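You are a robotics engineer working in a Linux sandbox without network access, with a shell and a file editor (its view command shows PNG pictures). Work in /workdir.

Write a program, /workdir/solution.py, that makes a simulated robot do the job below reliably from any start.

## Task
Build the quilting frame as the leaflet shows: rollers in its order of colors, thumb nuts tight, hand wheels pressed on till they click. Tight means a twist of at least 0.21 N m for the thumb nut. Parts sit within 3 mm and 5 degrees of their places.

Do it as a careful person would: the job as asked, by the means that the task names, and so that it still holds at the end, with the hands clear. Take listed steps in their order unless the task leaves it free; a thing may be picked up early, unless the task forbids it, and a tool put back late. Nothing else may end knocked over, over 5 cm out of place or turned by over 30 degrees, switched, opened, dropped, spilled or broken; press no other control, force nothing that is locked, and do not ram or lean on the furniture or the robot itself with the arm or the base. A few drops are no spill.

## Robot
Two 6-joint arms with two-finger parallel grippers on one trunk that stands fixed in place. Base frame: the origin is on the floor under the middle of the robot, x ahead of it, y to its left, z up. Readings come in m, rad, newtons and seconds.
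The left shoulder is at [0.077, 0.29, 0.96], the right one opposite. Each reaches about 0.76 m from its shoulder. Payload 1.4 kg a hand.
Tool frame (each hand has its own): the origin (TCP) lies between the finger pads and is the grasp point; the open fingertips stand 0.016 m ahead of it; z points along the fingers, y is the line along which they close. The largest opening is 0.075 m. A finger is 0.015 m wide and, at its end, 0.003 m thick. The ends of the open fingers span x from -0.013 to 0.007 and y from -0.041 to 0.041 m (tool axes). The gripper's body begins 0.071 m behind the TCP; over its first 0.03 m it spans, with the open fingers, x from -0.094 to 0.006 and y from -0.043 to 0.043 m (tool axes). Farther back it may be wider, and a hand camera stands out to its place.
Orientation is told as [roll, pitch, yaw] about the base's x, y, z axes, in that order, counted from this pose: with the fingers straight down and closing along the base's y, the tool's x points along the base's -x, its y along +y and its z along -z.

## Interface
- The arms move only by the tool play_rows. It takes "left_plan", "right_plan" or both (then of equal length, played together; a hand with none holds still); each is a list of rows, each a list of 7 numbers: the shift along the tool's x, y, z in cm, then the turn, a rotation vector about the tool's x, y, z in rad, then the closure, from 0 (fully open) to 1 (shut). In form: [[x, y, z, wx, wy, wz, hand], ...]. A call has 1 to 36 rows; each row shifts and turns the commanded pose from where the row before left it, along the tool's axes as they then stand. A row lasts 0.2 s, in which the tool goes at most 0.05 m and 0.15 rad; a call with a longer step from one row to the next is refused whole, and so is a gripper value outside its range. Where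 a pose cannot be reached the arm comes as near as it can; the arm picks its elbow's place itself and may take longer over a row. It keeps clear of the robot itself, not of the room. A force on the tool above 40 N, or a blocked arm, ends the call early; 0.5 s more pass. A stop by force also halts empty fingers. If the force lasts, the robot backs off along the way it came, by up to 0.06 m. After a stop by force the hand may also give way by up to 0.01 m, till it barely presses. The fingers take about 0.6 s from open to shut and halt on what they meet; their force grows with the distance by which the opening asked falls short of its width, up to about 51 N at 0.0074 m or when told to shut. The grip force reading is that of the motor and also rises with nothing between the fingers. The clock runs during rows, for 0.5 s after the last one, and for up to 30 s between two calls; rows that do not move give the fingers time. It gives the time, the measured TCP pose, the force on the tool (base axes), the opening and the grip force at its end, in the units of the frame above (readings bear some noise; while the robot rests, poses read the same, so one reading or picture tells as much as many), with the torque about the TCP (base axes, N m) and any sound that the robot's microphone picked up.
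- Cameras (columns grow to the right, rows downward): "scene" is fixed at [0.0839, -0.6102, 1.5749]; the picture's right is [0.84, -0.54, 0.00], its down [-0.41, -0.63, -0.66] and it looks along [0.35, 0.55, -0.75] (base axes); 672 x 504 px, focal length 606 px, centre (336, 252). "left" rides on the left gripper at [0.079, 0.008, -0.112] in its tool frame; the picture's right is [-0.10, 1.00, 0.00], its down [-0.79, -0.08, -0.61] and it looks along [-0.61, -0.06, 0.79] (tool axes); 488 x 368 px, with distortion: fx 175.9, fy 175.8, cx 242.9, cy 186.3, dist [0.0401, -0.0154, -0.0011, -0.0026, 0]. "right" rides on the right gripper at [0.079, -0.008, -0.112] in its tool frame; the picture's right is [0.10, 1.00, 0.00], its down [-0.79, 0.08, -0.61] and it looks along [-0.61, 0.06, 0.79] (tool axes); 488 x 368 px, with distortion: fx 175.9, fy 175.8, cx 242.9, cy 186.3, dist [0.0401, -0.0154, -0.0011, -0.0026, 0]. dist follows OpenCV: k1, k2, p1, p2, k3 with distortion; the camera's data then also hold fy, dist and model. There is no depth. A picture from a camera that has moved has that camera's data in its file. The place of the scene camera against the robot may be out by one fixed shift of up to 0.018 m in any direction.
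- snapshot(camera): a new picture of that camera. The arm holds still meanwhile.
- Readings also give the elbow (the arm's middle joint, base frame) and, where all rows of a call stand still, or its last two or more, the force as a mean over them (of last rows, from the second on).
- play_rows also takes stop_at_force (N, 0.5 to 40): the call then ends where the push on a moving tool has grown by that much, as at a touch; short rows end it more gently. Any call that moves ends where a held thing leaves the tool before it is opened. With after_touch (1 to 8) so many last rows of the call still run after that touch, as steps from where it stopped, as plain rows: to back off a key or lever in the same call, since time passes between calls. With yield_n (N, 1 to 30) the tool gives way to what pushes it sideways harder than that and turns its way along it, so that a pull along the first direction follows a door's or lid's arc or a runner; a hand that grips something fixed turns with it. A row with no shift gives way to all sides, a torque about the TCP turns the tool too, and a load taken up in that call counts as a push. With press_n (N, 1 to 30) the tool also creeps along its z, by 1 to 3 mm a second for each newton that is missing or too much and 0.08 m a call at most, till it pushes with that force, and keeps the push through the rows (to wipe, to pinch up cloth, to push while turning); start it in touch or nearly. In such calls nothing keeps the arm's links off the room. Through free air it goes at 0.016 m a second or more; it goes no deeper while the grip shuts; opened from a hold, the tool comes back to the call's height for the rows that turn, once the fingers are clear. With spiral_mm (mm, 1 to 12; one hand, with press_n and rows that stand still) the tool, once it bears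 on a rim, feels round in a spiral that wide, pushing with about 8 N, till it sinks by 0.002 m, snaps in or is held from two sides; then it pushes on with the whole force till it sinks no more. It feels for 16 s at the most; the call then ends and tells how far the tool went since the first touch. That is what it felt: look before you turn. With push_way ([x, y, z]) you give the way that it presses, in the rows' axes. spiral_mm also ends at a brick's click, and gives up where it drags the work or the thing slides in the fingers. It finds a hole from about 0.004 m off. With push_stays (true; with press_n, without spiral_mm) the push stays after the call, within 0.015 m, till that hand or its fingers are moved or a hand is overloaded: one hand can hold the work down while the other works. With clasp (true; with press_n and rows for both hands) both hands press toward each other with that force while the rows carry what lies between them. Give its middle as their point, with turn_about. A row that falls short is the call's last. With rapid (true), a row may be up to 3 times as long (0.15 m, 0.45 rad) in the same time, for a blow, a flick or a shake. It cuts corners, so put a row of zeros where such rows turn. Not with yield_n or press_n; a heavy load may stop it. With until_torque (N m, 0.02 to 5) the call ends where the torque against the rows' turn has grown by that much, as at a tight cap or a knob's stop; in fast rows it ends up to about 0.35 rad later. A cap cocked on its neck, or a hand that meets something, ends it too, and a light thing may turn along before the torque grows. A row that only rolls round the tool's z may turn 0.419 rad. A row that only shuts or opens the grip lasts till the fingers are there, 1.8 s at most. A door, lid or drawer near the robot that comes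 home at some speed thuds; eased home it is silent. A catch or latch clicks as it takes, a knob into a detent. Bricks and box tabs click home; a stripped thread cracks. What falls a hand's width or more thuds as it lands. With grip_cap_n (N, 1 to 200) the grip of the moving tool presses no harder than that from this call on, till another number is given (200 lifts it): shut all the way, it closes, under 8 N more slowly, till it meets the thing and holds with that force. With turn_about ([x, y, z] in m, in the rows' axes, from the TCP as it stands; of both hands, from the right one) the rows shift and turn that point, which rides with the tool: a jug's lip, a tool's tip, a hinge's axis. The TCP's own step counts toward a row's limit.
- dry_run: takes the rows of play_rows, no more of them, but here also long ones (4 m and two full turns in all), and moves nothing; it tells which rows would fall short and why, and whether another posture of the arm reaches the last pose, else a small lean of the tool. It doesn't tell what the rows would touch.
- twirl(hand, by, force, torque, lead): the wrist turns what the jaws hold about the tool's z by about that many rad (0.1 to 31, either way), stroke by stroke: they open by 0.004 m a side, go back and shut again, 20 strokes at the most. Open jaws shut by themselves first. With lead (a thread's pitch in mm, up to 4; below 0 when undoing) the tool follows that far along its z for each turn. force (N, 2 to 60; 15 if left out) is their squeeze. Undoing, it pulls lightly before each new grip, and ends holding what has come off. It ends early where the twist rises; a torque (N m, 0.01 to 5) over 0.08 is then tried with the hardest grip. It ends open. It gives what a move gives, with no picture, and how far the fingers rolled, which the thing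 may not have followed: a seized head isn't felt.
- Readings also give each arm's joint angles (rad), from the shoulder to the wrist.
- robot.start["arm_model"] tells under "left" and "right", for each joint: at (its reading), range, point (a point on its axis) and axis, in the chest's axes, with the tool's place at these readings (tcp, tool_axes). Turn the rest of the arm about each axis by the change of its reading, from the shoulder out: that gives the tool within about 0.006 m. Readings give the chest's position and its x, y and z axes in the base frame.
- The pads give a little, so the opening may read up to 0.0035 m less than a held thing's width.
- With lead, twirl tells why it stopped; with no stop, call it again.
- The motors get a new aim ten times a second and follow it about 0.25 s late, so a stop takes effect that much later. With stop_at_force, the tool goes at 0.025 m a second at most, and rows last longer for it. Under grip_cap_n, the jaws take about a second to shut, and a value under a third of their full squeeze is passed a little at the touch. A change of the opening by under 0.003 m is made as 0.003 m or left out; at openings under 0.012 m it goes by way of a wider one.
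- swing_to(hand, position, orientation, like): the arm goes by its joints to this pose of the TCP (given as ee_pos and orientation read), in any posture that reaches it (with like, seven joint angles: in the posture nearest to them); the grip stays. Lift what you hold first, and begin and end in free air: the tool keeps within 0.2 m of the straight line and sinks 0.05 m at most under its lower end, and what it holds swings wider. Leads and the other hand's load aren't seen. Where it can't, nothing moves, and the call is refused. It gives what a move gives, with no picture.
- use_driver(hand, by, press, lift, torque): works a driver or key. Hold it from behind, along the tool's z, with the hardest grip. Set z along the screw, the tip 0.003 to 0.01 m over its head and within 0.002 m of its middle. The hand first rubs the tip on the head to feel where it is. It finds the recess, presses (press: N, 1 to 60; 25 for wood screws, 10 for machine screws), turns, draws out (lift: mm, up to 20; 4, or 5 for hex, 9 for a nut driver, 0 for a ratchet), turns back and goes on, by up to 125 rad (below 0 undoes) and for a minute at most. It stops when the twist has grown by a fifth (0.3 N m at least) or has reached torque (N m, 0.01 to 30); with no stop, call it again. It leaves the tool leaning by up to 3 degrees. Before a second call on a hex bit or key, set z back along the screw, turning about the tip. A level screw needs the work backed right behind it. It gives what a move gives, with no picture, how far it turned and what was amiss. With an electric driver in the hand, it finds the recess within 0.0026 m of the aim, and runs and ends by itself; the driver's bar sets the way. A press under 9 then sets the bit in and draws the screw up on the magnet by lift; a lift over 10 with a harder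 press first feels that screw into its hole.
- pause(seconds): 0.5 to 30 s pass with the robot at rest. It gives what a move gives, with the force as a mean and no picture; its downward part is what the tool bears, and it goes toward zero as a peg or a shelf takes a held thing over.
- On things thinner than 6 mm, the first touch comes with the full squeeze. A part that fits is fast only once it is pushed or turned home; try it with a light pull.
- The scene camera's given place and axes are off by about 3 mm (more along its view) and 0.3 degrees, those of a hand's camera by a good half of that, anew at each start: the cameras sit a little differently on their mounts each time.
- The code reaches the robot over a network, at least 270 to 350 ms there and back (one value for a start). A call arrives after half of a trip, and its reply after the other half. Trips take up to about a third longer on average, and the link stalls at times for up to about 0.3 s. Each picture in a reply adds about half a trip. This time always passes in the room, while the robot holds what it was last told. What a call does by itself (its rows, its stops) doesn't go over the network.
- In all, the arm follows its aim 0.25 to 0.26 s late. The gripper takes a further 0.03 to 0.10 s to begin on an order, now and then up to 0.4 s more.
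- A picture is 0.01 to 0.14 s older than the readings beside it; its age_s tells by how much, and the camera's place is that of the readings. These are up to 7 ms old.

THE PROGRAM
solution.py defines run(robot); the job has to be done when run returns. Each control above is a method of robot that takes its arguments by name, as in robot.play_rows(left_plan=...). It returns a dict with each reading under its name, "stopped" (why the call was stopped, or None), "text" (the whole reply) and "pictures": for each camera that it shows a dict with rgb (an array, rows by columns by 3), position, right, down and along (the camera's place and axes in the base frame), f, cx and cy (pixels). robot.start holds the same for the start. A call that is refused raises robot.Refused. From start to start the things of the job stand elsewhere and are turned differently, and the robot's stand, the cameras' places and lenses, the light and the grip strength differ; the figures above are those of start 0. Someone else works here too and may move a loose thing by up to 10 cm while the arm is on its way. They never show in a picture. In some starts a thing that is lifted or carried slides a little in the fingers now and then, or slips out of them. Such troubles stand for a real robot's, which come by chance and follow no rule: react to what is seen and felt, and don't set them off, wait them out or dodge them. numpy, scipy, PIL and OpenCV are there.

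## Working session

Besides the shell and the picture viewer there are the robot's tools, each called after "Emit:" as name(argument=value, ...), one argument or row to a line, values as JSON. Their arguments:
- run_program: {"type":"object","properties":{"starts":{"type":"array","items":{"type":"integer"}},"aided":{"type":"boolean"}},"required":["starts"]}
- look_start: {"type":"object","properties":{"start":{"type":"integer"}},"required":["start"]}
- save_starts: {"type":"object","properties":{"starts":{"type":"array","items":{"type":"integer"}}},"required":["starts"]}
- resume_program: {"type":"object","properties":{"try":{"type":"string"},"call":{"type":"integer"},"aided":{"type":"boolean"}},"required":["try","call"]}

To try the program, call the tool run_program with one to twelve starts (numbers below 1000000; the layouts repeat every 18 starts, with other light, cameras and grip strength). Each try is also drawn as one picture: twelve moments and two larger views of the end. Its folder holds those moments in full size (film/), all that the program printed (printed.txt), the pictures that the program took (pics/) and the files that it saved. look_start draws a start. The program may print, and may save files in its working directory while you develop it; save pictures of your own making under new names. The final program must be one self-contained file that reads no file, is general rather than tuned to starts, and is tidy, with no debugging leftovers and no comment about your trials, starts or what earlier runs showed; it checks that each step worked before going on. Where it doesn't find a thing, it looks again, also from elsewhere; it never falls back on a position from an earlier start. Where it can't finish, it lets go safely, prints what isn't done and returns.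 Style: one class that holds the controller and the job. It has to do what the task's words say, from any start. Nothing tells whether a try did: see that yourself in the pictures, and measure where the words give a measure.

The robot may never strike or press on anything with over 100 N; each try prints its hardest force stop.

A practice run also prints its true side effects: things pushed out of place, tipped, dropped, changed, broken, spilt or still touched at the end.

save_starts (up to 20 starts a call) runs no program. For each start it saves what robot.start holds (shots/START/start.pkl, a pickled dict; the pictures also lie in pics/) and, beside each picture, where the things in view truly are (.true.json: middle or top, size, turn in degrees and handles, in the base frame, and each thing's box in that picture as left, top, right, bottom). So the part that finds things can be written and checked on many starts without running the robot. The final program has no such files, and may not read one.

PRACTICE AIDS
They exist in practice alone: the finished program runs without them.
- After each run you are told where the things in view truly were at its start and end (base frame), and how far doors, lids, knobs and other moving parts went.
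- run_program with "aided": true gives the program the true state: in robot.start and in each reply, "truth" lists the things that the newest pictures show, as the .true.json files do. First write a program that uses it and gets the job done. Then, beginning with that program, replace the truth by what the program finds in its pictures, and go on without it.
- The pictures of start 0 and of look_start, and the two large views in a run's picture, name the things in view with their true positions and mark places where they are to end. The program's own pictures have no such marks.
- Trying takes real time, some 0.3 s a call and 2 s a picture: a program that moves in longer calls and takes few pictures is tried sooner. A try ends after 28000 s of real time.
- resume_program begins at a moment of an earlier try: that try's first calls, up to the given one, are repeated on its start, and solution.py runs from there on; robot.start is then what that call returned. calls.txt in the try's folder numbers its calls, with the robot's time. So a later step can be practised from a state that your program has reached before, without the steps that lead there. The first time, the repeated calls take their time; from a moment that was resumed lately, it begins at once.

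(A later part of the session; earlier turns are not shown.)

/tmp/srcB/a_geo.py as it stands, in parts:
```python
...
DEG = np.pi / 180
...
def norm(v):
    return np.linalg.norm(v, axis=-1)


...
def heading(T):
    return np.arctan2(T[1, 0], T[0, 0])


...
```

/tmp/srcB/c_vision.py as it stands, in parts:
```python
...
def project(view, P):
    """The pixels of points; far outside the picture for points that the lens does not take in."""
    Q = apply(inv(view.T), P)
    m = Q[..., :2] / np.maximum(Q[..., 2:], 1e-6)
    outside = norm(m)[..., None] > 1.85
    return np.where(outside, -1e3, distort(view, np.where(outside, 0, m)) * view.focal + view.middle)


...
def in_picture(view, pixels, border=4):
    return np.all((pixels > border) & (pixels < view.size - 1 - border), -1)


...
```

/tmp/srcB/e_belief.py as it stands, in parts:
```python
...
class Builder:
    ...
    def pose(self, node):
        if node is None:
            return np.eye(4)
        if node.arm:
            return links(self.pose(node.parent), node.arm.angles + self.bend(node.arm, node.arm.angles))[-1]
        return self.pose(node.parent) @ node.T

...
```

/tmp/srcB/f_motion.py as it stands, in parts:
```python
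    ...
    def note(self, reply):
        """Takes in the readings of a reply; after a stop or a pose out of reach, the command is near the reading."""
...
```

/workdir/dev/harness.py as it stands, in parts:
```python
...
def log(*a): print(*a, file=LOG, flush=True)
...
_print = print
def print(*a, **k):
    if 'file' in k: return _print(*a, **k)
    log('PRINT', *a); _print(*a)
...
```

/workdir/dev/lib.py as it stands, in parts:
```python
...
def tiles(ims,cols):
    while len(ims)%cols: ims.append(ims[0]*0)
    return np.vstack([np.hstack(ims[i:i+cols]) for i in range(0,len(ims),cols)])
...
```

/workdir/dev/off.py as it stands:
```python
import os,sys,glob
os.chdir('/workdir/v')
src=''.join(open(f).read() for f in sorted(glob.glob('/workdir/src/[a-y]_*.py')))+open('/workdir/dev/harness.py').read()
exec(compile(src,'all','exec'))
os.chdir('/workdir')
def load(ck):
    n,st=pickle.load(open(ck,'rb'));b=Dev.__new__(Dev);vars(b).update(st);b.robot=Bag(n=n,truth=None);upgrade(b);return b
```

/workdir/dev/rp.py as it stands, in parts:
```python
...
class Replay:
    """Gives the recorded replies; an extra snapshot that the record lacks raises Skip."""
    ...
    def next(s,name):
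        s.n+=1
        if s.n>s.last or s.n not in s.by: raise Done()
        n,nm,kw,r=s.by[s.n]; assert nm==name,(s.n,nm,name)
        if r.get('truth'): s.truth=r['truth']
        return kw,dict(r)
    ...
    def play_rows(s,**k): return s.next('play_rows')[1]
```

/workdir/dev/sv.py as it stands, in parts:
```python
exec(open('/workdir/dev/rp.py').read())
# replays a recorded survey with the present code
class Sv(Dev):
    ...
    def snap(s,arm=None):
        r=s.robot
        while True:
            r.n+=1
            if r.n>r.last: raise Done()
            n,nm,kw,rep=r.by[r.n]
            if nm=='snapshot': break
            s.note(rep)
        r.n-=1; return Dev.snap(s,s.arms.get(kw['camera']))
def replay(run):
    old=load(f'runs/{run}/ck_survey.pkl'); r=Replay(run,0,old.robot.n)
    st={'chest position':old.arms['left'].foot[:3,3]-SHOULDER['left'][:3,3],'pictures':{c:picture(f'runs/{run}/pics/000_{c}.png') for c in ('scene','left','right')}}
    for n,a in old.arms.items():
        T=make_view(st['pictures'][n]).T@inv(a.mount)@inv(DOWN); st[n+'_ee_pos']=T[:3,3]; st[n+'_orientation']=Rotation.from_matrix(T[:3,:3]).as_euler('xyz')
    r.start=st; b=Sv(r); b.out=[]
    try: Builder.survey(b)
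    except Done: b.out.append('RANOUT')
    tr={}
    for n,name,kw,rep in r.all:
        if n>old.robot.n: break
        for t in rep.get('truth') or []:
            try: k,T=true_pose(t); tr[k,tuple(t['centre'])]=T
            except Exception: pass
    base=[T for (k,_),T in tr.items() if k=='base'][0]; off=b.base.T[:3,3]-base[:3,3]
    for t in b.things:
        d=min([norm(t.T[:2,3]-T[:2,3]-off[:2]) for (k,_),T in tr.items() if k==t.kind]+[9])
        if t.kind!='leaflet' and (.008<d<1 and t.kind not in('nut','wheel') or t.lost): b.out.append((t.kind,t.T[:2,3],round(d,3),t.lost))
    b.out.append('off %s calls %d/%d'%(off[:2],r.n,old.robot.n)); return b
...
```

```bash
cd /workdir; python3 - <<'EOF'
import re,glob,numpy as np,collections
n=collections.Counter()
for run in sorted(glob.glob('runs/029*')):
    L=open(run+'/log.txt').read().split('\n')
    for i,l in enumerate(L):
        if ' HELD ' in l:
            kind=l.split('HELD ')[1].split()[0]; tr=[(float(m),np.array(a.split(','),float)) for m,a in re.findall(r'\(([-0-9.]+), array\(\[(.*?)\]\)',l)]
            n[kind]+=1; b=max(range(len(tr)),key=lambda k:tr[k][0])
            if b and np.linalg.norm(tr[b][1][:3]-tr[0][1][:3])>1.2:
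                prev=[x for x in L[max(0,i-14):i] if 'catches' in x]
                nxt=next((x for x in L[i:] if 'catches' in x or 'SEATED' in x or 'Mishap' in x),'')
                print(run[-2:],l.split()[0],kind,'near %.1f wide %.1f'%(tr[0][0],tr[b][0]),tr[b][1],'AFTERCATCH' if prev else '',nxt.split(']')[-1][:40])
print(n)
EOF
```

```text
72 [1076 wheel near 0.3 wide 7.4 [ 0.  -0.1 -1.7  3.1 -0.2 -0.3]  PRINT Mishap: the wheel is no longer in 
73 [83 cheek near 1.3 wide 40.0 [ -1.3 -19.6  11.   -0.4  -1.2  -1.1]   SEATED cheek out 0.4 match 0.54 shown 1
75 [391 washer near -3.4 wide 3.2 [ 0.5  3.3  0.9  0.3 -0.  -0. ]   SEATED washer out 0.4 match 0.65 shown 
76 [1051 nut near 5.1 wide 8.9 [-0.  -0.5  3.2  0.3  0.  -0.1]   SEATED nut out -0.6 match 0.72 shown 45
76 [1269 wheel near -0.7 wide 1.2 [ 0.  -1.8  1.3 -5.1 -0.4 -0.3]  PRINT The wheel catches on its way in.
78 [30 cheek near 19.2 wide 30.3 [-1.6 -2.8 -0.3  0.1 -1.  -0.1]   SEATED cheek out 0.8 match 0.74 shown 9
79 [117 orange near 13.5 wide 18.6 [-0.6 -1.2  2.5 -1.3  0.2 -0. ]  PRINT The orange catches on its way in.
80 [30 cheek near 7.3 wide 25.1 [ 2.8 -5.3  1.  -1.2  1.3 -0.3]   SEATED cheek out 0.5 match 0.80 shown 9
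80 [230 rail near 20.6 wide 22.2 [ 1.8 -1.5 -1.7  1.1  1.3 -0.4]  PRINT The rail catches on its way in.
82 [1363 wheel near 6.5 wide 7.0 [-0.  -0.2  3.2 -3.9 -0.3 -0.2] AFTERCATCH PRINT The wheel catches on its way in.
82 [1411 wheel near 3.2 wide 3.3 [-0.1  3.1 -2.3 -4.8 -0.4 -0.3]  PRINT The wheel catches on its way in.
82 [1436 wheel near 7.5 wide 7.8 [ 0.  -0.1  4.2 -3.7 -0.3 -0.2]  PRINT The wheel catches on its way in.
82 [1509 wheel near 8.8 wide 9.5 [ 0.  -0.1  4.8 -4.9 -0.4 -0.3]  PRINT The wheel catches on its way in.
82 [1539 wheel near 8.6 wide 9.8 [-0.1  0.9  1.5 -6.7 -0.5 -0.4] AFTERCATCH PRINT The wheel catches on its way in.
Counter({'wheel': 75, 'rail': 70, 'nut': 42, 'washer': 40, 'cheek': 24, 'orange': 13, 'white': 12, 'blue': 12})
```

```bash
cd /workdir; grep -n "lost \[\|FIND\|PRINT\|DRAG\|SLIDE\|PUT\|TAKE" runs/029_start83/log.txt | cut -c1-170 | head -48; python3 - <<'EOF'
exec(open('/workdir/dev/off.py').read())
b=load('runs/029_start83/ck_survey.pkl')
for t in b.things:
    if t.kind in('washer','strip','base','cradle'): _print(t.kind,t.lost,b.pose(t)[:3,3],round(heading(b.pose(t))/DEG))
import pickle
rec=pickle.load(open('runs/029_start83/rec.pkl','rb'))
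seen={}
for r in rec[:60]:
    for t in r[3].get('truth') or []:
        if t['name'] in('washer','washer strip'): seen[tuple(t['centre'])]=t['name']
_print(seen)
EOF
```

```text
141:[43 t=159 w=346] lost ['leaflet', 'washer']
143:[43 t=159 w=346] PUT cheek [0.    0.1   0.018]
144:[43 t=159 w=346] TAKE cheek [ 0.272 -0.528  0.74 ] right merit 0.78 [-0.  0. 40.] w 20 tilt 0
183:[75 t=261 w=436] PUT cheek [ 0.    -0.1    0.018]
184:[75 t=261 w=436] TAKE cheek [ 0.2   -0.538  0.74 ] right merit 0.79 [-0.  0. 40.] w 20 tilt 0
223:[107 t=329 w=536] SLIDE (array([ 0.381, -0.395]), -48) [0.97]
225:[107 t=329 w=536] PUT orange [-0.058  0.     0.067]
226:[107 t=329 w=540] TAKE orange [ 0.509 -0.265  0.76 ] right merit 0.98 [-0.  0. 10.] w 25 tilt 0
263:[137 t=401 w=601] PUT white [0.    0.    0.067]
264:[137 t=401 w=602] TAKE white [ 0.585 -0.194  0.76 ] right merit 0.97 [-1.736  0.     9.848] w 25 tilt 14
301:[167 t=464 w=656] PUT blue [0.058 0.    0.067]
302:[167 t=464 w=657] TAKE blue [ 0.547 -0.229  0.76 ] right merit 0.98 [-0.  0. 10.] w 25 tilt 10
339:[197 t=526 w=707] DRAG washer [ 0.727 -0.089  0.755]
347:PRINT Mishap: the washer is no longer in its place.
367:[242 t=651 w=830] FIND washer lost ['0.49/0.59', '0.10/0.20', '0.14/0.18', '0.00/0.10']
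392:[285 t=798 w=967] FIND washer lost ['0.47/0.57', '0.10/0.20', '0.00/0.10', '0.00/0.10']
394:[285 t=798 w=977] SLIDE (array([ 0.381, -0.395]), -48) [-0.61]
396:[285 t=798 w=977] PUT rail [0.    0.1   0.073]
397:[285 t=798 w=977] TAKE rail [ 0.09  -0.608  0.74 ] right merit 0.84 [20.  0. 19.] w 20 tilt 0
435:[317 t=897 w=1044] PUT rail [ 0.    -0.1    0.073]
436:[317 t=897 w=1044] TAKE rail [ 0.16  -0.588  0.74 ] right merit 0.83 [20.  0. 19.] w 20 tilt 0
474:[348 t=957 w=1095] PUT washer [0.093 0.1   0.087]
475:[348 t=957 w=1096] TAKE washer [ 0.647 -0.016  0.755] right merit 1.00 [-8.596  0.    17.647] w 22 tilt 50
477:PRINT Mishap: the washer is no longer in its place.
496:[384 t=1062 w=1190] FIND washer lost ['0.32/0.42', '0.09/0.19', '0.00/0.10', '0.00/0.10']
516:[417 t=1176 w=1283] FIND washer lost ['0.33/0.43', '0.33/0.35', '0.09/0.19', '0.00/0.10']
536:[450 t=1288 w=1372] FIND washer lost ['0.33/0.43', '0.33/0.35', '0.10/0.20', '0.00/0.10']
538:[450 t=1288 w=1372] PUT washer [0.093 0.1   0.087]
539:[450 t=1288 w=1373] TAKE washer [ 0.687 -0.052  0.755] right merit 0.98 [-8.596  0.    17.647] w 22 tilt 50
541:PRINT Mishap: the washer is no longer in its place.
560:[485 t=1400 w=1463] FIND washer lost ['0.32/0.42', '0.07/0.17', '0.00/0.10', '0.00/0.10']
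580:[518 t=1513 w=1557] FIND washer lost ['0.33/0.43', '0.07/0.17', '0.00/0.10', '0.00/0.10']
600:[551 t=1626 w=1658] FIND washer lost ['0.33/0.43', '0.05/0.15', '0.00/0.10', '0.00/0.10']
620:[584 t=1740 w=1754] FIND washer lost ['0.33/0.43', '0.10/0.20', '0.00/0.10', '0.00/0.10']
622:[584 t=1740 w=1754] PUT washer [0.093 0.1   0.087]
623:PRINT Mishap: no washer is to be found.
642:[617 t=1853 w=1850] FIND washer lost ['0.33/0.43', '0.09/0.19', '0.00/0.10', '0.00/0.10']
662:[650 t=1968 w=1946] FIND washer lost ['0.33/0.43', '0.03/0.13', '0.00/0.10', '0.00/0.10']
682:[683 t=2083 w=2045] FIND washer lost ['0.33/0.43', '0.04/0.14', '0.00/0.10', '0.00/0.10']
702:[716 t=2198 w=2148] FIND washer lost ['0.34/0.44', '0.02/0.12', '0.00/0.10', '0.00/0.10']
704:[716 t=2198 w=2148] PUT washer [0.093 0.1   0.087]
705:PRINT Mishap: no washer is to be found.
724:[749 t=2313 w=2245] FIND washer lost ['0.34/0.44', '0.07/0.17', '0.00/0.10', '0.00/0.10']
744:[782 t=2423 w=2339] FIND washer lost ['0.33/0.43', '0.06/0.16', '0.00/0.10', '0.00/0.10']
764:[815 t=2533 w=2433] FIND washer lost ['0.34/0.44', '0.04/0.14', '0.00/0.10', '0.00/0.10']
785:[850 t=2659 w=2531] FIND washer lost ['0.33/0.43', '0.05/0.15', '0.00/0.10', '0.00/0.10']
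787:[850 t=2659 w=2531] PUT washer [0.093 0.1   0.087]
788:PRINT Mishap: no washer is to be found.
base False [ 0.381 -0.395  0.74 ] -48
cradle False [ 0.548 -0.229  0.74 ] -47
strip False [ 0.667 -0.034  0.74 ] -42
washer False [ 0.647 -0.017  0.755] -45
washer False [ 0.687 -0.053  0.755] -45
washer False [ 0.727 -0.089  0.755] -45
washer True [0. 0. 0.] 0
{(0.606, 0.021, 0.756): 'washer', (0.646, -0.016, 0.756): 'washer', (0.686, -0.052, 0.756): 'washer', (0.726, -0.088, 0.756): 'washer'}
```

```bash
cd /workdir; cat dev/sv.py | head -40; cat > dev/q35.py <<'EOF'
exec(open('/workdir/dev/rp.py').read())
run=sys.argv[1]; P=np.array(list(map(float,sys.argv[2].split(','))))
b=load(f'runs/{run}/ck_survey.pkl'); n1=b.robot.n; b.robot=R=Replay(run,0,n1); tiles=[]
while R.n<n1:
    nm=R.by[R.n+1]
    if nm[1]!='snapshot': b.note(R.play_rows()); continue
    v=b.snap(b.arms.get(nm[2]['camera'])); c=project(v,P[None])[0]
    if not in_picture(v,c): continue
    im=cv2.warpAffine(v.rgb[...,::-1].astype(np.uint8),np.array([[4,0,120-4*c[0]],[0,4,120-4*c[1]]]),(240,240),flags=cv2.INTER_CUBIC)
    im=np.ascontiguousarray(im[::-1,::-1] if v.arm else im); cv2.putText(im,'%d %.2f'%(R.n,norm(v.T[:3,3]-P)),(4,16),0,.5,(0,255,255),1); tiles.append(im)
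while len(tiles)%6: tiles.append(tiles[0]*0)
cv2.imwrite('v/a.png',np.vstack([np.hstack(tiles[i:i+6]) for i in range(0,len(tiles),6)]))
EOF
python3 dev/q35.py 029_start83 .607,.020,.757
```

```text
exec(open('/workdir/dev/rp.py').read())
# replays a recorded survey with the present code
class Sv(Dev):
    save_views=False
    def say(s,*a):
        if a[0] in ('TABLE',): s.out.append('T(%d %.1f %.3f)'%a[1:])
    def checkpoint(s,n): pass
    def view_of(s,*a,**k): return s.snap()
    def snap(s,arm=None):
        r=s.robot
        while True:
            r.n+=1
            if r.n>r.last: raise Done()
            n,nm,kw,rep=r.by[r.n]
            if nm=='snapshot': break
            s.note(rep)
        r.n-=1; return Dev.snap(s,s.arms.get(kw['camera']))
def replay(run):
    old=load(f'runs/{run}/ck_survey.pkl'); r=Replay(run,0,old.robot.n)
    st={'chest position':old.arms['left'].foot[:3,3]-SHOULDER['left'][:3,3],'pictures':{c:picture(f'runs/{run}/pics/000_{c}.png') for c in ('scene','left','right')}}
    for n,a in old.arms.items():
        T=make_view(st['pictures'][n]).T@inv(a.mount)@inv(DOWN); st[n+'_ee_pos']=T[:3,3]; st[n+'_orientation']=Rotation.from_matrix(T[:3,:3]).as_euler('xyz')
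    r.start=st; b=Sv(r); b.out=[]
    try: Builder.survey(b)
    except Done: b.out.append('RANOUT')
    tr={}
    for n,name,kw,rep in r.all:
        if n>old.robot.n: break
        for t in rep.get('truth') or []:
            try: k,T=true_pose(t); tr[k,tuple(t['centre'])]=T
            except Exception: pass
    base=[T for (k,_),T in tr.items() if k=='base'][0]; off=b.base.T[:3,3]-base[:3,3]
    for t in b.things:
        d=min([norm(t.T[:2,3]-T[:2,3]-off[:2]) for (k,_),T in tr.items() if k==t.kind]+[9])
        if t.kind!='leaflet' and (.008<d<1 and t.kind not in('nut','wheel') or t.lost): b.out.append((t.kind,t.T[:2,3],round(d,3),t.lost))
    b.out.append('off %s calls %d/%d'%(off[:2],r.n,old.robot.n)); return b
if __name__=='__main__':
    for run in sys.argv[1:]:
        t0=time.time(); b=replay(run); _print(run,*b.out,'%.0fs'%(time.time()-t0),flush=True)
```

View /workdir/v/a.png

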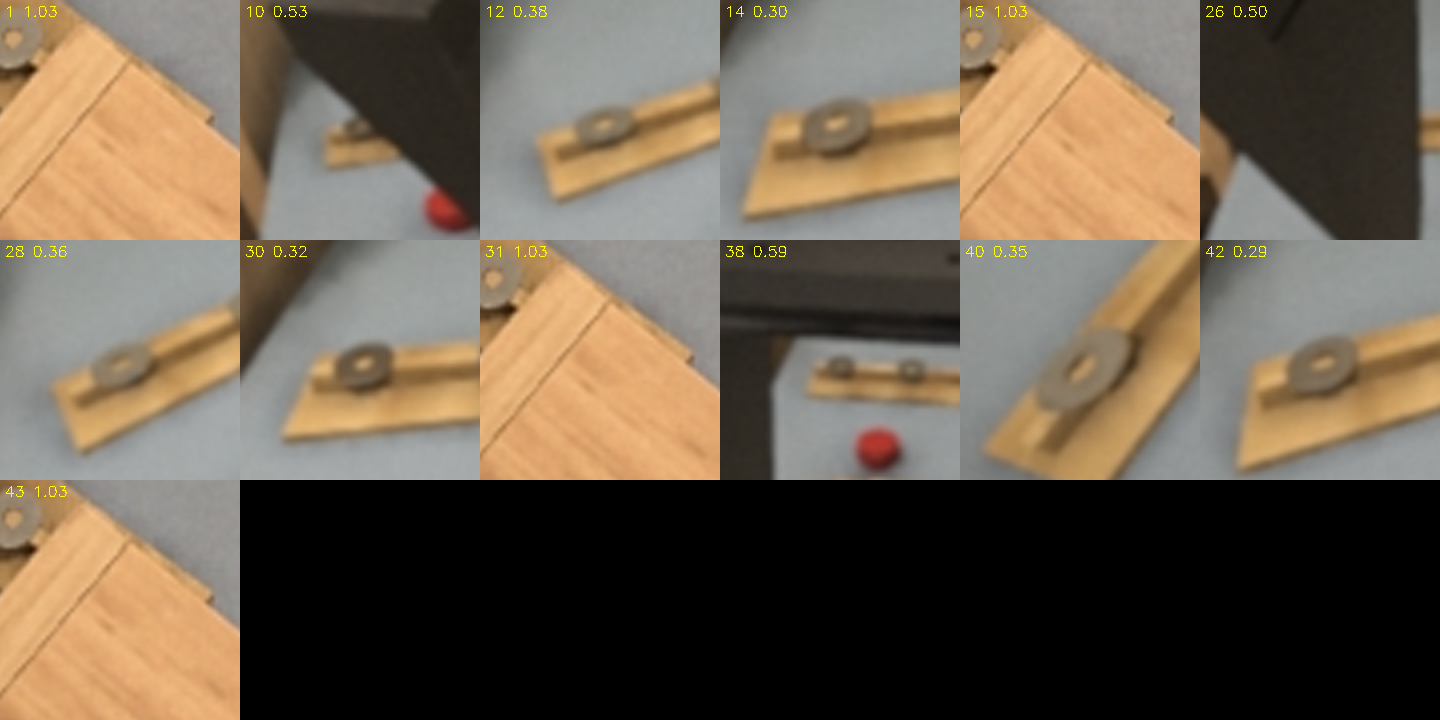

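```bash
cd /workdir && wc -l src/*.py && ls dev runs
```

```text
   144 src/a_geo.py
   176 src/b_shapes.py
   233 src/c_vision.py
   191 src/d_reach.py
   231 src/e_belief.py
   209 src/f_motion.py
   172 src/g_finding.py
   263 src/h_handling.py
   151 src/i_job.py
   407 src/j_fit.py
  2177 total
dev:
ba.py
ba0.pkl
ba16.pkl
ba4.pkl
ba9.pkl
c1.py
c2.py
c3.py
ctl0.py
dall.sh
dry.py
e1.py
e2.py
e3.py
e4.py
e5.py
e6.py
e7.py
ed.py
f.sh
f1.py
f2.py
f3.py
f4.py
harness.py
kin.py
kin0.py
kin_.py
layouts.txt
lg.sh
lib.py
load.py
m1.py
m2.py
mk.sh
models.py
mont.py
mount.pkl
mv.py
off.py
ov.py
p1.py
plot.py
q1.py
q10.py
q11.py
q12.py
q13.py
q14.py
q15.py
q16.py
q17.py
q18.py
q19.py
q2.py
q20.py
q21.py
q22.py
q23.py
q24.py
q25.py
q26.py
q27.py
q28.py
q29.py
q3.py
q30.py
q31.py
q32.py
q33.py
q34.py
q35.py
q4.py
q5.py
q6.py
q7.py
q8.py
q9.py
r1.py
rp.py
s1.py
stiff.py
sum.py
sv.py
t1.py
t10.py
t2.py
t3.py
t4.py
t5.py
t6.py
t7.py
t8.py
t9.py
tr.py
tri.py
vis.py
w1.py
w2.py
x0.py
x1.py
x10.py
x11.py
x2.py
x3.py
x4.py
x5.py
x6.py
x7.py
x8.py
x9.py

runs:
002_start11
003_start2
004_start2
005_start0
005_start16
005_start4
005_start9
006_start2
006_start7
007_start2
007_start7
008_start0
009_start11
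010_start18
010_start19
010_start24
010_start27
010_start28
010_start30
010_start35
011_start0
012_start0
013_start0
014_start2
014_start4
015_start2
016_start2
017_start2
018_start2
019_start2
020_start2
021_start2
022_start2
023_start1
023_start3
023_start5
023_start6
024_start0
024_start10
024_start12
024_start13
024_start14
024_start8
025_start14
026_start0
027_start37
027_start39
027_start40
027_start41
027_start42
027_start43
027_start45
027_start51
027_start52
027_start53
028_start54
028_start55
028_start56
028_start57
028_start58
028_start59
028_start60
028_start61
028_start62
028_start63
028_start64
028_start66
029_start72
029_start73
029_start74
029_start75
029_start76
029_start77
029_start78
029_start79
029_start80
029_start81
029_start82
029_start83
```

```bash
cd /workdir && cat src/a_geo.py src/b_shapes.py
```

```text
"""Builds the quilting frame: cheeks, rollers, cap rails, washers, thumb nuts and hand wheels.

Every thing is a few convex solids. Their outlines are matched to the edges in each picture, and one
Kalman filter holds the places of all things together with the errors of the arms and cameras.
Grasps and paths are chosen by inverse kinematics against a height map of what stands on the table.
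"""
import itertools
from contextlib import contextmanager, suppress
from types import SimpleNamespace as Bag

import cv2
import numpy as np
from scipy.spatial import ConvexHull
from scipy.spatial.transform import Rotation

MM = 1e-3
DEG = np.pi / 180
TABLE = 0.74
ARMS = ("left", "right")
X, Y, Z = range(3)


# ---------------------------------------------------------------- poses

def frame(R=np.eye(3), p=(0, 0, 0)):
    T = np.eye(4)
    T[:3, :3], T[:3, 3] = R, p
    return T


def shift(x, y, z):
    return frame(p=(x, y, z))


def turn(axis, angle):
    """The rotation about a coordinate axis, for one angle or an array of them."""
    T = np.tile(np.eye(4), np.shape(angle) + (1, 1))
    i, j = (axis + 1) % 3, (axis + 2) % 3
    T[..., i, i] = T[..., j, j] = np.cos(angle)
    T[..., j, i] = np.sin(angle)
    T[..., i, j] = -T[..., j, i]
    return T


def inv(T):
    return np.linalg.inv(T)


def apply(T, P):
    """Points carried by one pose, or by each of many."""
    moved = np.asarray(P) @ np.swapaxes(T[..., :3, :3], -1, -2)
    return moved + (T[:3, 3] if T.ndim == 2 else T[..., None, :3, 3])


def norm(v):
    return np.linalg.norm(v, axis=-1)


def unit(v):
    return v / np.maximum(norm(v), 1e-12)[..., None]


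def nudge(T, d):
    """The pose shifted by d[:3] and turned about its own origin by the rotation vector d[3:]."""
    return frame(Rotation.from_rotvec(d[3:]).as_matrix() @ T[:3, :3], T[:3, 3] + d[:3])


def gap(A, B):
    """The nudge that takes B to A."""
    return np.r_[A[:3, 3] - B[:3, 3], Rotation.from_matrix(A[:3, :3] @ B[:3, :3].T).as_rotvec()]


def between(A, B, count):
    """Evenly spaced poses after A, the last of them B."""
    d = gap(B, A)
    return np.array([nudge(A, d * (i + 1) / count) for i in range(count)])


def heading(T):
    return np.arctan2(T[1, 0], T[0, 0])


def spread(mm, degrees):
    """Standard deviations of a pose; each argument is one number or three."""
    return np.r_[np.ones(3) * mm * MM, np.ones(3) * degrees * DEG]


# ---------------------------------------------------------------- arms

DOWN = turn(Y, np.pi)
SHOULDER = {"left": shift(0.06, 0.3, 0), "right": shift(0.06, -0.3, 0)}
UPPER_ARM, FOREARM, WRIST, HAND = 0.264, (0.245, 0, 0.06), 0.074, (-0.044, 0, -0.1663)
JOINT_AXES = (Z, Y, Y, Y, X, Z)
JOINT_LOW = np.array([-2.583, -1.535, -1.14, -3.106, -1.535, -2.059])
JOINT_HIGH = np.array([2.583, 2.059, 1.483, -0.05, 1.535, 2.059])
BACKLASH = np.array([0.1, 0, 0, 0.04, 0.09, 0.07]) * DEG
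WRIST_SAG = np.array([0, 0, 0, 0.3, 0.8, 0]) * DEG
FRICTION = np.array([0.001, 0.005, 0.003, 0.01, 0.008, 0.01])
STIFFNESS = np.array([350, 350, 350, 40, 30, 10])
STROKE = 0.075


def links(root, angles):
    """The frames of the six joints and of the tool, for one posture or many."""
    steps = ((0, 0, 0), (0.02, 0, 0), (0, 0, UPPER_ARM), FOREARM, (0, 0, -WRIST), (0, 0, 0))
    frames = [root]
    for i, (axis, step) in enumerate(zip(JOINT_AXES, steps)):
        frames.append(frames[-1] @ shift(*step) @ turn(axis, angles[..., i]))
    return frames[1:] + [frames[-1] @ shift(*HAND) @ DOWN]


def posture(root, T, straightest=-np.pi):
    """The joint angles for tool poses; a pose out of reach gives an elbow past its limit, or the straightest asked."""
    W = inv(root) @ T @ DOWN @ inv(shift(*HAND))
    swing = np.arctan2(W[..., 1, 3], W[..., 0, 3])
    M = turn(Z, -swing) @ W
    pitch = np.arctan2(M[..., 0, 2], M[..., 2, 2])
    out, up = M[..., 0, 3] + WRIST * np.sin(pitch) - 0.02, M[..., 2, 3] + WRIST * np.cos(pitch)
    d, a, b, crook = np.hypot(out, up), UPPER_ARM, norm(FOREARM), np.arctan2(FOREARM[0], FOREARM[2])
    elbow = np.maximum(np.arccos(np.clip((d * d - a * a - b * b) / (2 * a * b), -1, 1)) - crook, straightest)
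    shoulder = np.arctan2(out, up) - np.arctan2(b * np.sin(elbow + crook), a + b * np.cos(elbow + crook))
    lean, roll = np.arcsin(np.clip(-M[..., 1, 2], -1, 1)), np.arctan2(M[..., 1, 0], M[..., 1, 1])
    return np.stack([swing, shoulder, elbow, pitch - shoulder - elbow, lean, roll], -1)


def droop(root, angles):
    """How far the hand's weight bends the wrist joints."""
    frames = links(root, angles)
    mass = (frames[-1] @ (-0.04, 0, -0.11, 1))[..., :3]
    torque = [np.sum(np.cross(mass - F[..., :3, 3], (0, 0, -8.8)) * F[..., :3, k], -1)
              for F, k in zip(frames, JOINT_AXES)]
    return WRIST_SAG * np.stack(torque, -1)


def along_pads(T, way):
    """The direction nearest to the way in which the open fingers of a tool pose slip on or off a thing."""
    return unit(way - T[:3, Y] * (T[:3, Y] @ way))


def pointing(position, yaw, tilt):
    """A tool pose with the fingers tipped forward from straight down."""
    return shift(*position) @ turn(Z, yaw) @ turn(Y, -tilt) @ DOWN


# ---------------------------------------------------------------- shapes

# The tone of each paint against the table's, and how widely it scatters.
PAINTS = {
    "table": ((0, 0, 0), (0.12, 0.03, 0.035)),
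    "pine": ((0.01, 0.32, 0.58), (0.13, 0.04, 0.06)),
    "beech": ((-0.1, 0.475, 0.69), (0.17, 0.05, 0.09)),
    "walnut": ((-0.24, 0.44, 0.48), (0.11, 0.06, 0.09)),
    "tape": ((-0.04, 0.33, 1.5), (0.12, 0.06, 0.3)),
    "zinc": ((-0.05, 0.15, 0.25), (0.08, 0.05, 0.07)),
    "black": ((-0.37, 0.11, 0.13), (0.1, 0.05, 0.07)),
    "red": ((-0.27, 1.2, 0.68), (0.12, 0.22, 0.15)),
    "orange": ((-0.28, 1.15, 2.0), (0.16, 0.22, 0.45)),
    "white": ((0.14, 0.15, 0.24), (0.09, 0.03, 0.045)),
    "blue": ((-0.26, -0.53, -0.6), (0.14, 0.14, 0.14)),
    "hole": ((-0.7, 0.55, 0.6), (0.15, 0.15, 0.25)),
    "steel": None, "unknown": None, "robot": None,
}
PAINT = {name: i for i, name in enumerate(PAINTS)}
INKS = {"orange": (-0.35, 0.77, 0.7), "white": (-0.09, 0.03, 0.09), "blue": (-0.42, -0.09, -0.27)}
COLORS = tuple(INKS)
ROUND = ("washer", "nut", "wheel")

BOARD_TOP, STUD_TOP = 0.018, 0.105
STUD_X, STUD_Y = 0.093, 0.1
CHEEK_HEIGHT, RAIL_HEIGHT, WASHER_HEIGHT, NUT_HEIGHT, WHEEL_HEIGHT = 0.055, 0.014, 0.002, 0.017, 0.018
HUB = 0.006
NOTCHES, NOTCH_DEPTH = (-0.058, 0, 0.058), 0.0125
JOURNAL, LONG_END, SHORT_END = 0.006, -0.125, 0.1122
SLOTS, CRADLE_AXIS, RIB_TOP = (-0.052, 0, 0.052), 0.02, 0.015
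LEAFLET_WIDTH, LEAFLET_LENGTH, LEAFLET_LEAN = 0.42, 0.304, 30 * DEG
STRIPES, STRIPE_MIDDLE = np.array([0.031, 0.0487, 0.0665]), -0.1


def hull(corners, paint):
    """A convex solid, without outline."""
    corners = np.array(corners, float)
    shell = ConvexHull(corners)
    planes = shell.equations[np.unique(shell.equations.round(5), axis=0, return_index=True)[1]]
    centre = (corners.min(0) + corners.max(0)) / 2
    return Bag(corners=corners, faces=corners[shell.simplices], planes=planes, paint=PAINT[paint], centre=centre,
               radius=norm(corners - centre).max(), lines=np.zeros((0, 7)), lathe=None)


def line(a, b):
    """Samples of a straight edge: place, direction and length of each."""
    length = norm(b - a)
    count = int(np.ceil(length / 0.002))
    t = (np.arange(count)[:, None] + 0.5) / count
    return np.c_[a + t * (b - a), np.tile(np.r_[(b - a) / length, length / count], (count, 1))]


def box(x, y, z, paint, T=np.eye(4)):
    corners = apply(T, list(itertools.product(x, y, z)))
    solid = hull(corners, paint)
    pairs = [(i, i | bit) for i in range(8) for bit in (1, 2, 4) if not i & bit and (z[1] - z[0] > MM or i & 1)]
    solid.lines = np.vstack([line(corners[i], corners[j]) for i, j in pairs])
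    return solid


def lathe(profile, paint, T=np.eye(4), rims=(0, -1)):
    """A round solid about the z axis of T, from its (height, radius) pairs."""
    def ring(z, r, count):
        a = np.arange(count) * 2 * np.pi / count
        place, way = np.c_[r * np.cos(a), r * np.sin(a), z + 0 * a], np.c_[-np.sin(a), np.cos(a), 0 * a]
        return np.c_[apply(T, place), way @ T[:3, :3].T, np.full(count, 2 * np.pi * r / count)]

    solid = hull(np.vstack([ring(z, r * 1.004, 24)[:, :3] for z, r in profile]), paint)
    solid.lines = np.vstack([solid.lines] + [ring(*profile[i], 48) for i in rims])
    solid.lathe = T, np.vstack([line(np.r_[a, 0], np.r_[b, 0]) for a, b in zip(profile, profile[1:])])
    return solid


def rod(low, high, radius, paint, T=np.eye(4)):
    return lathe([(low, radius), (high, radius)], paint, T)


def spot(radius, x, z, paint="hole"):
    """The mouth of a bore, as a painted disc."""
    solid = lathe([(z - 0.1 * MM, radius), (z + 0.03 * MM, radius)], paint, shift(x, 0, 0), rims=(1,))
    solid.lathe = None
    return solid


def both(half, middle=0):
    return middle - half, middle + half


def skin(solids, step):
    """Points all over the surface of the solids, about a step apart."""
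    points = []
    for a, b, c in np.concatenate([solid.faces for solid in solids]):
        n = int(np.ceil(2 * norm(np.array([b - a, c - a, c - b])).max() / step))
        u, v = np.triu_indices(n + 1)
        points.append(a + u[:, None] / n * (b - a) + (n - v[:, None]) / n * (c - a))
    points = np.vstack(points)
    corners = np.vstack([solid.corners for solid in solids if len(solid.corners) < 20] + [np.zeros((0, 3))])
    return np.vstack([corners, points[np.unique(np.rint(points / step), axis=0, return_index=True)[1]]])


def make_shapes():
    """The solids of each kind of thing. Long things lie along x; a roller's origin is on its axis."""
    stud = [(BOARD_TOP, 0.0029), (STUD_TOP - 0.0025, 0.0029), (STUD_TOP - 0.0006, 0.0022), (STUD_TOP + 0.0004, 0.0006)]
    teeth = np.r_[-0.108, np.ravel([both(0.0066, x) for x in NOTCHES]), 0.108].reshape(-1, 2)
    sill = CHEEK_HEIGHT - NOTCH_DEPTH
    axle = turn(Y, 90 * DEG)
    shapes = {
        "base": [box(both(0.1124), both(0.1248), (0.005, BOARD_TOP), "pine"),
                 box((-0.1067, -0.0907), both(0.08), (BOARD_TOP, BOARD_TOP + 0.2 * MM), "tape")]
        + [lathe(stud, "steel", shift(x, y, 0), rims=()) for x in both(STUD_X) for y in both(STUD_Y)],
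        "cheek": [box(both(0.108), both(0.01), (0, sill), "beech")]
        + [box(x, both(0.01), (sill, CHEEK_HEIGHT), "beech") for x in teeth]
        + [spot(0.0038, x, CHEEK_HEIGHT) for x in both(STUD_X)],
        "rail": [box(both(0.108), both(0.01), (0, RAIL_HEIGHT), "walnut")]
        + [spot(0.0038, x, RAIL_HEIGHT) for x in both(STUD_X)],
        "washer": [rod(0, WASHER_HEIGHT, 0.011, "zinc"), spot(0.0035, 0, WASHER_HEIGHT, "unknown")],
        "nut": [rod(0, HUB, 0.008, "black"), rod(HUB, NUT_HEIGHT, 0.0133, "black"),
                spot(0.0031, 0, NUT_HEIGHT), spot(0.0031, 0, 0)],
        "wheel": [rod(0, HUB, 0.011, "red"), lathe([(HUB, 0.0158), (0.0155, 0.0158), (WHEEL_HEIGHT, 0.0146)], "red"),
                  spot(0.0063, 0, 0, "unknown")],
        "cradle": [box(both(0.115), both(0.075), (0, 0.005), "pine")]
        + [box(both(0.005, x), both(0.075), (0.005, 0.014), "pine") for x in both(0.1)]
        + [box(both(0.005, x), both(0.003, y), (0.014, 0.023), "pine")
           for x in both(0.1) for middle in SLOTS for y in both(0.01, middle)],
        "strip": [box(both(0.105), both(0.022), (0, 0.005), "pine"),
                  box(both(0.1), both(0.0025), (0.005, RIB_TOP), "pine")],
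        "leaflet": [box((0, 0.001), both(LEAFLET_WIDTH / 2), (0.003, LEAFLET_LENGTH), "white", turn(Y, LEAFLET_LEAN))],
    }
    for color in COLORS:
        shapes[color] = [rod(LONG_END, SHORT_END, JOURNAL, "pine", axle), rod(-0.0888, 0.0888, 0.0115, "pine", axle),
                         rod(-0.0797, 0.0797, 0.0125, color, axle)]
    return shapes


def make_finger(side):
    """One finger with its slide, its pad in the plane y = 0."""
    tip = [(x, y, 0.016) for x in (-0.006, 0.007) for y in (0, 0.003)]
    knuckle = [(-0.026, 0, -0.017), (-0.02, 0.004, -0.017), (0.007, 0, -0.017), (0.007, 0.007, -0.017)]
    root = [(-0.042, 0, -0.045), (-0.078, 0, -0.06), (0.008, 0, -0.06), (0.009, 0.026, -0.058), (-0.078, 0.024, -0.06)]
    slide = list(itertools.product((-0.08, 0.005), (-0.02, 0.024), (-0.075, -0.06)))
    return [hull(np.array(part) * (1, side, 1), "robot") for part in (tip + knuckle, knuckle + root, slide)]


def resting(solids, roll):
    """The pose of a thing that lies on the table, rolled by this many degrees."""
    T = turn(X, roll * DEG)
    return shift(0, 0, -min(apply(T, solid.corners)[:, 2].min() for solid in solids)) @ T


ROLLS = {"cheek": (0, 90), "rail": (0, 90), "nut": (0, 48.5, 90, 180), "wheel": (0, 53, 90, 180)}
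SHAPES = make_shapes()
SKINS = {kind: skin(solids, 0.006) for kind, solids in SHAPES.items() if kind != "leaflet"}
SIZES = {kind: max(norm(solid.corners[:, :2]).max() for solid in solids) for kind, solids in SHAPES.items()}
MARKS = {kind: solids[:1] for kind, solids in SHAPES.items()}
MARKS.update({color: SHAPES[color][2:] for color in COLORS}, base=SHAPES["base"][:2],
             nut=SHAPES["nut"][1:2], wheel=SHAPES["wheel"][1:2],
             leaflet=[box((0.004, 0.03), both(LEAFLET_WIDTH / 2), (0.006, 0.01), "white")])
ROUGH = {kind: spread((4, 4, 4), 2 if size > 0.05 else 10) for kind, size in SIZES.items()}
ROUGH["leaflet"] = spread(22, 1.5)
LIES = {kind: [resting(solids, roll) for roll in ROLLS.get(kind, (0,))] for kind, solids in SHAPES.items()}
LIES.update(base=[np.eye(4)], leaflet=[np.eye(4)])
RESTS = {kind: [shift(0, 0, CRADLE_AXIS)] * (kind in COLORS) + [shift(0, 0, RIB_TOP)] * (kind == "washer") + poses
         for kind, poses in LIES.items()}
FINGERS = {side: make_finger(side) for side in (-1, 1)}
PALM = [box((-0.094, 0.006), both(0.043), (-0.088, -0.071), "robot"),
        rod(-0.2, -0.088, 0.03, "robot", shift(-0.044, 0, 0))]
LENS = [box(both(0.013), both(0.013, 0), (-0.026, 0), "robot", shift(0.079, 0, -0.112) @ turn(Y, -38 * DEG)),
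        box((-0.02, 0.085), both(0.008), (-0.13, -0.117), "robot")]
TRUNK = [box((-0.2, 0.12), both(0.17), (0, 0.92), "robot")]
LIMBS = {1: [box(both(0.04), both(0.04), (-0.04, UPPER_ARM + 0.04), "robot")],
         2: [box((-0.04, 0.06), both(0.045), (-0.04, 0.09), "robot"),
             box((0.03, 0.28), both(0.035), (0.025, 0.095), "robot")],
         3: [box((-0.033, 0.09), both(0.032), (-0.106, -0.04), "robot"),
             box(both(0.033), both(0.035), (-0.04, 0.033), "robot")]}
```

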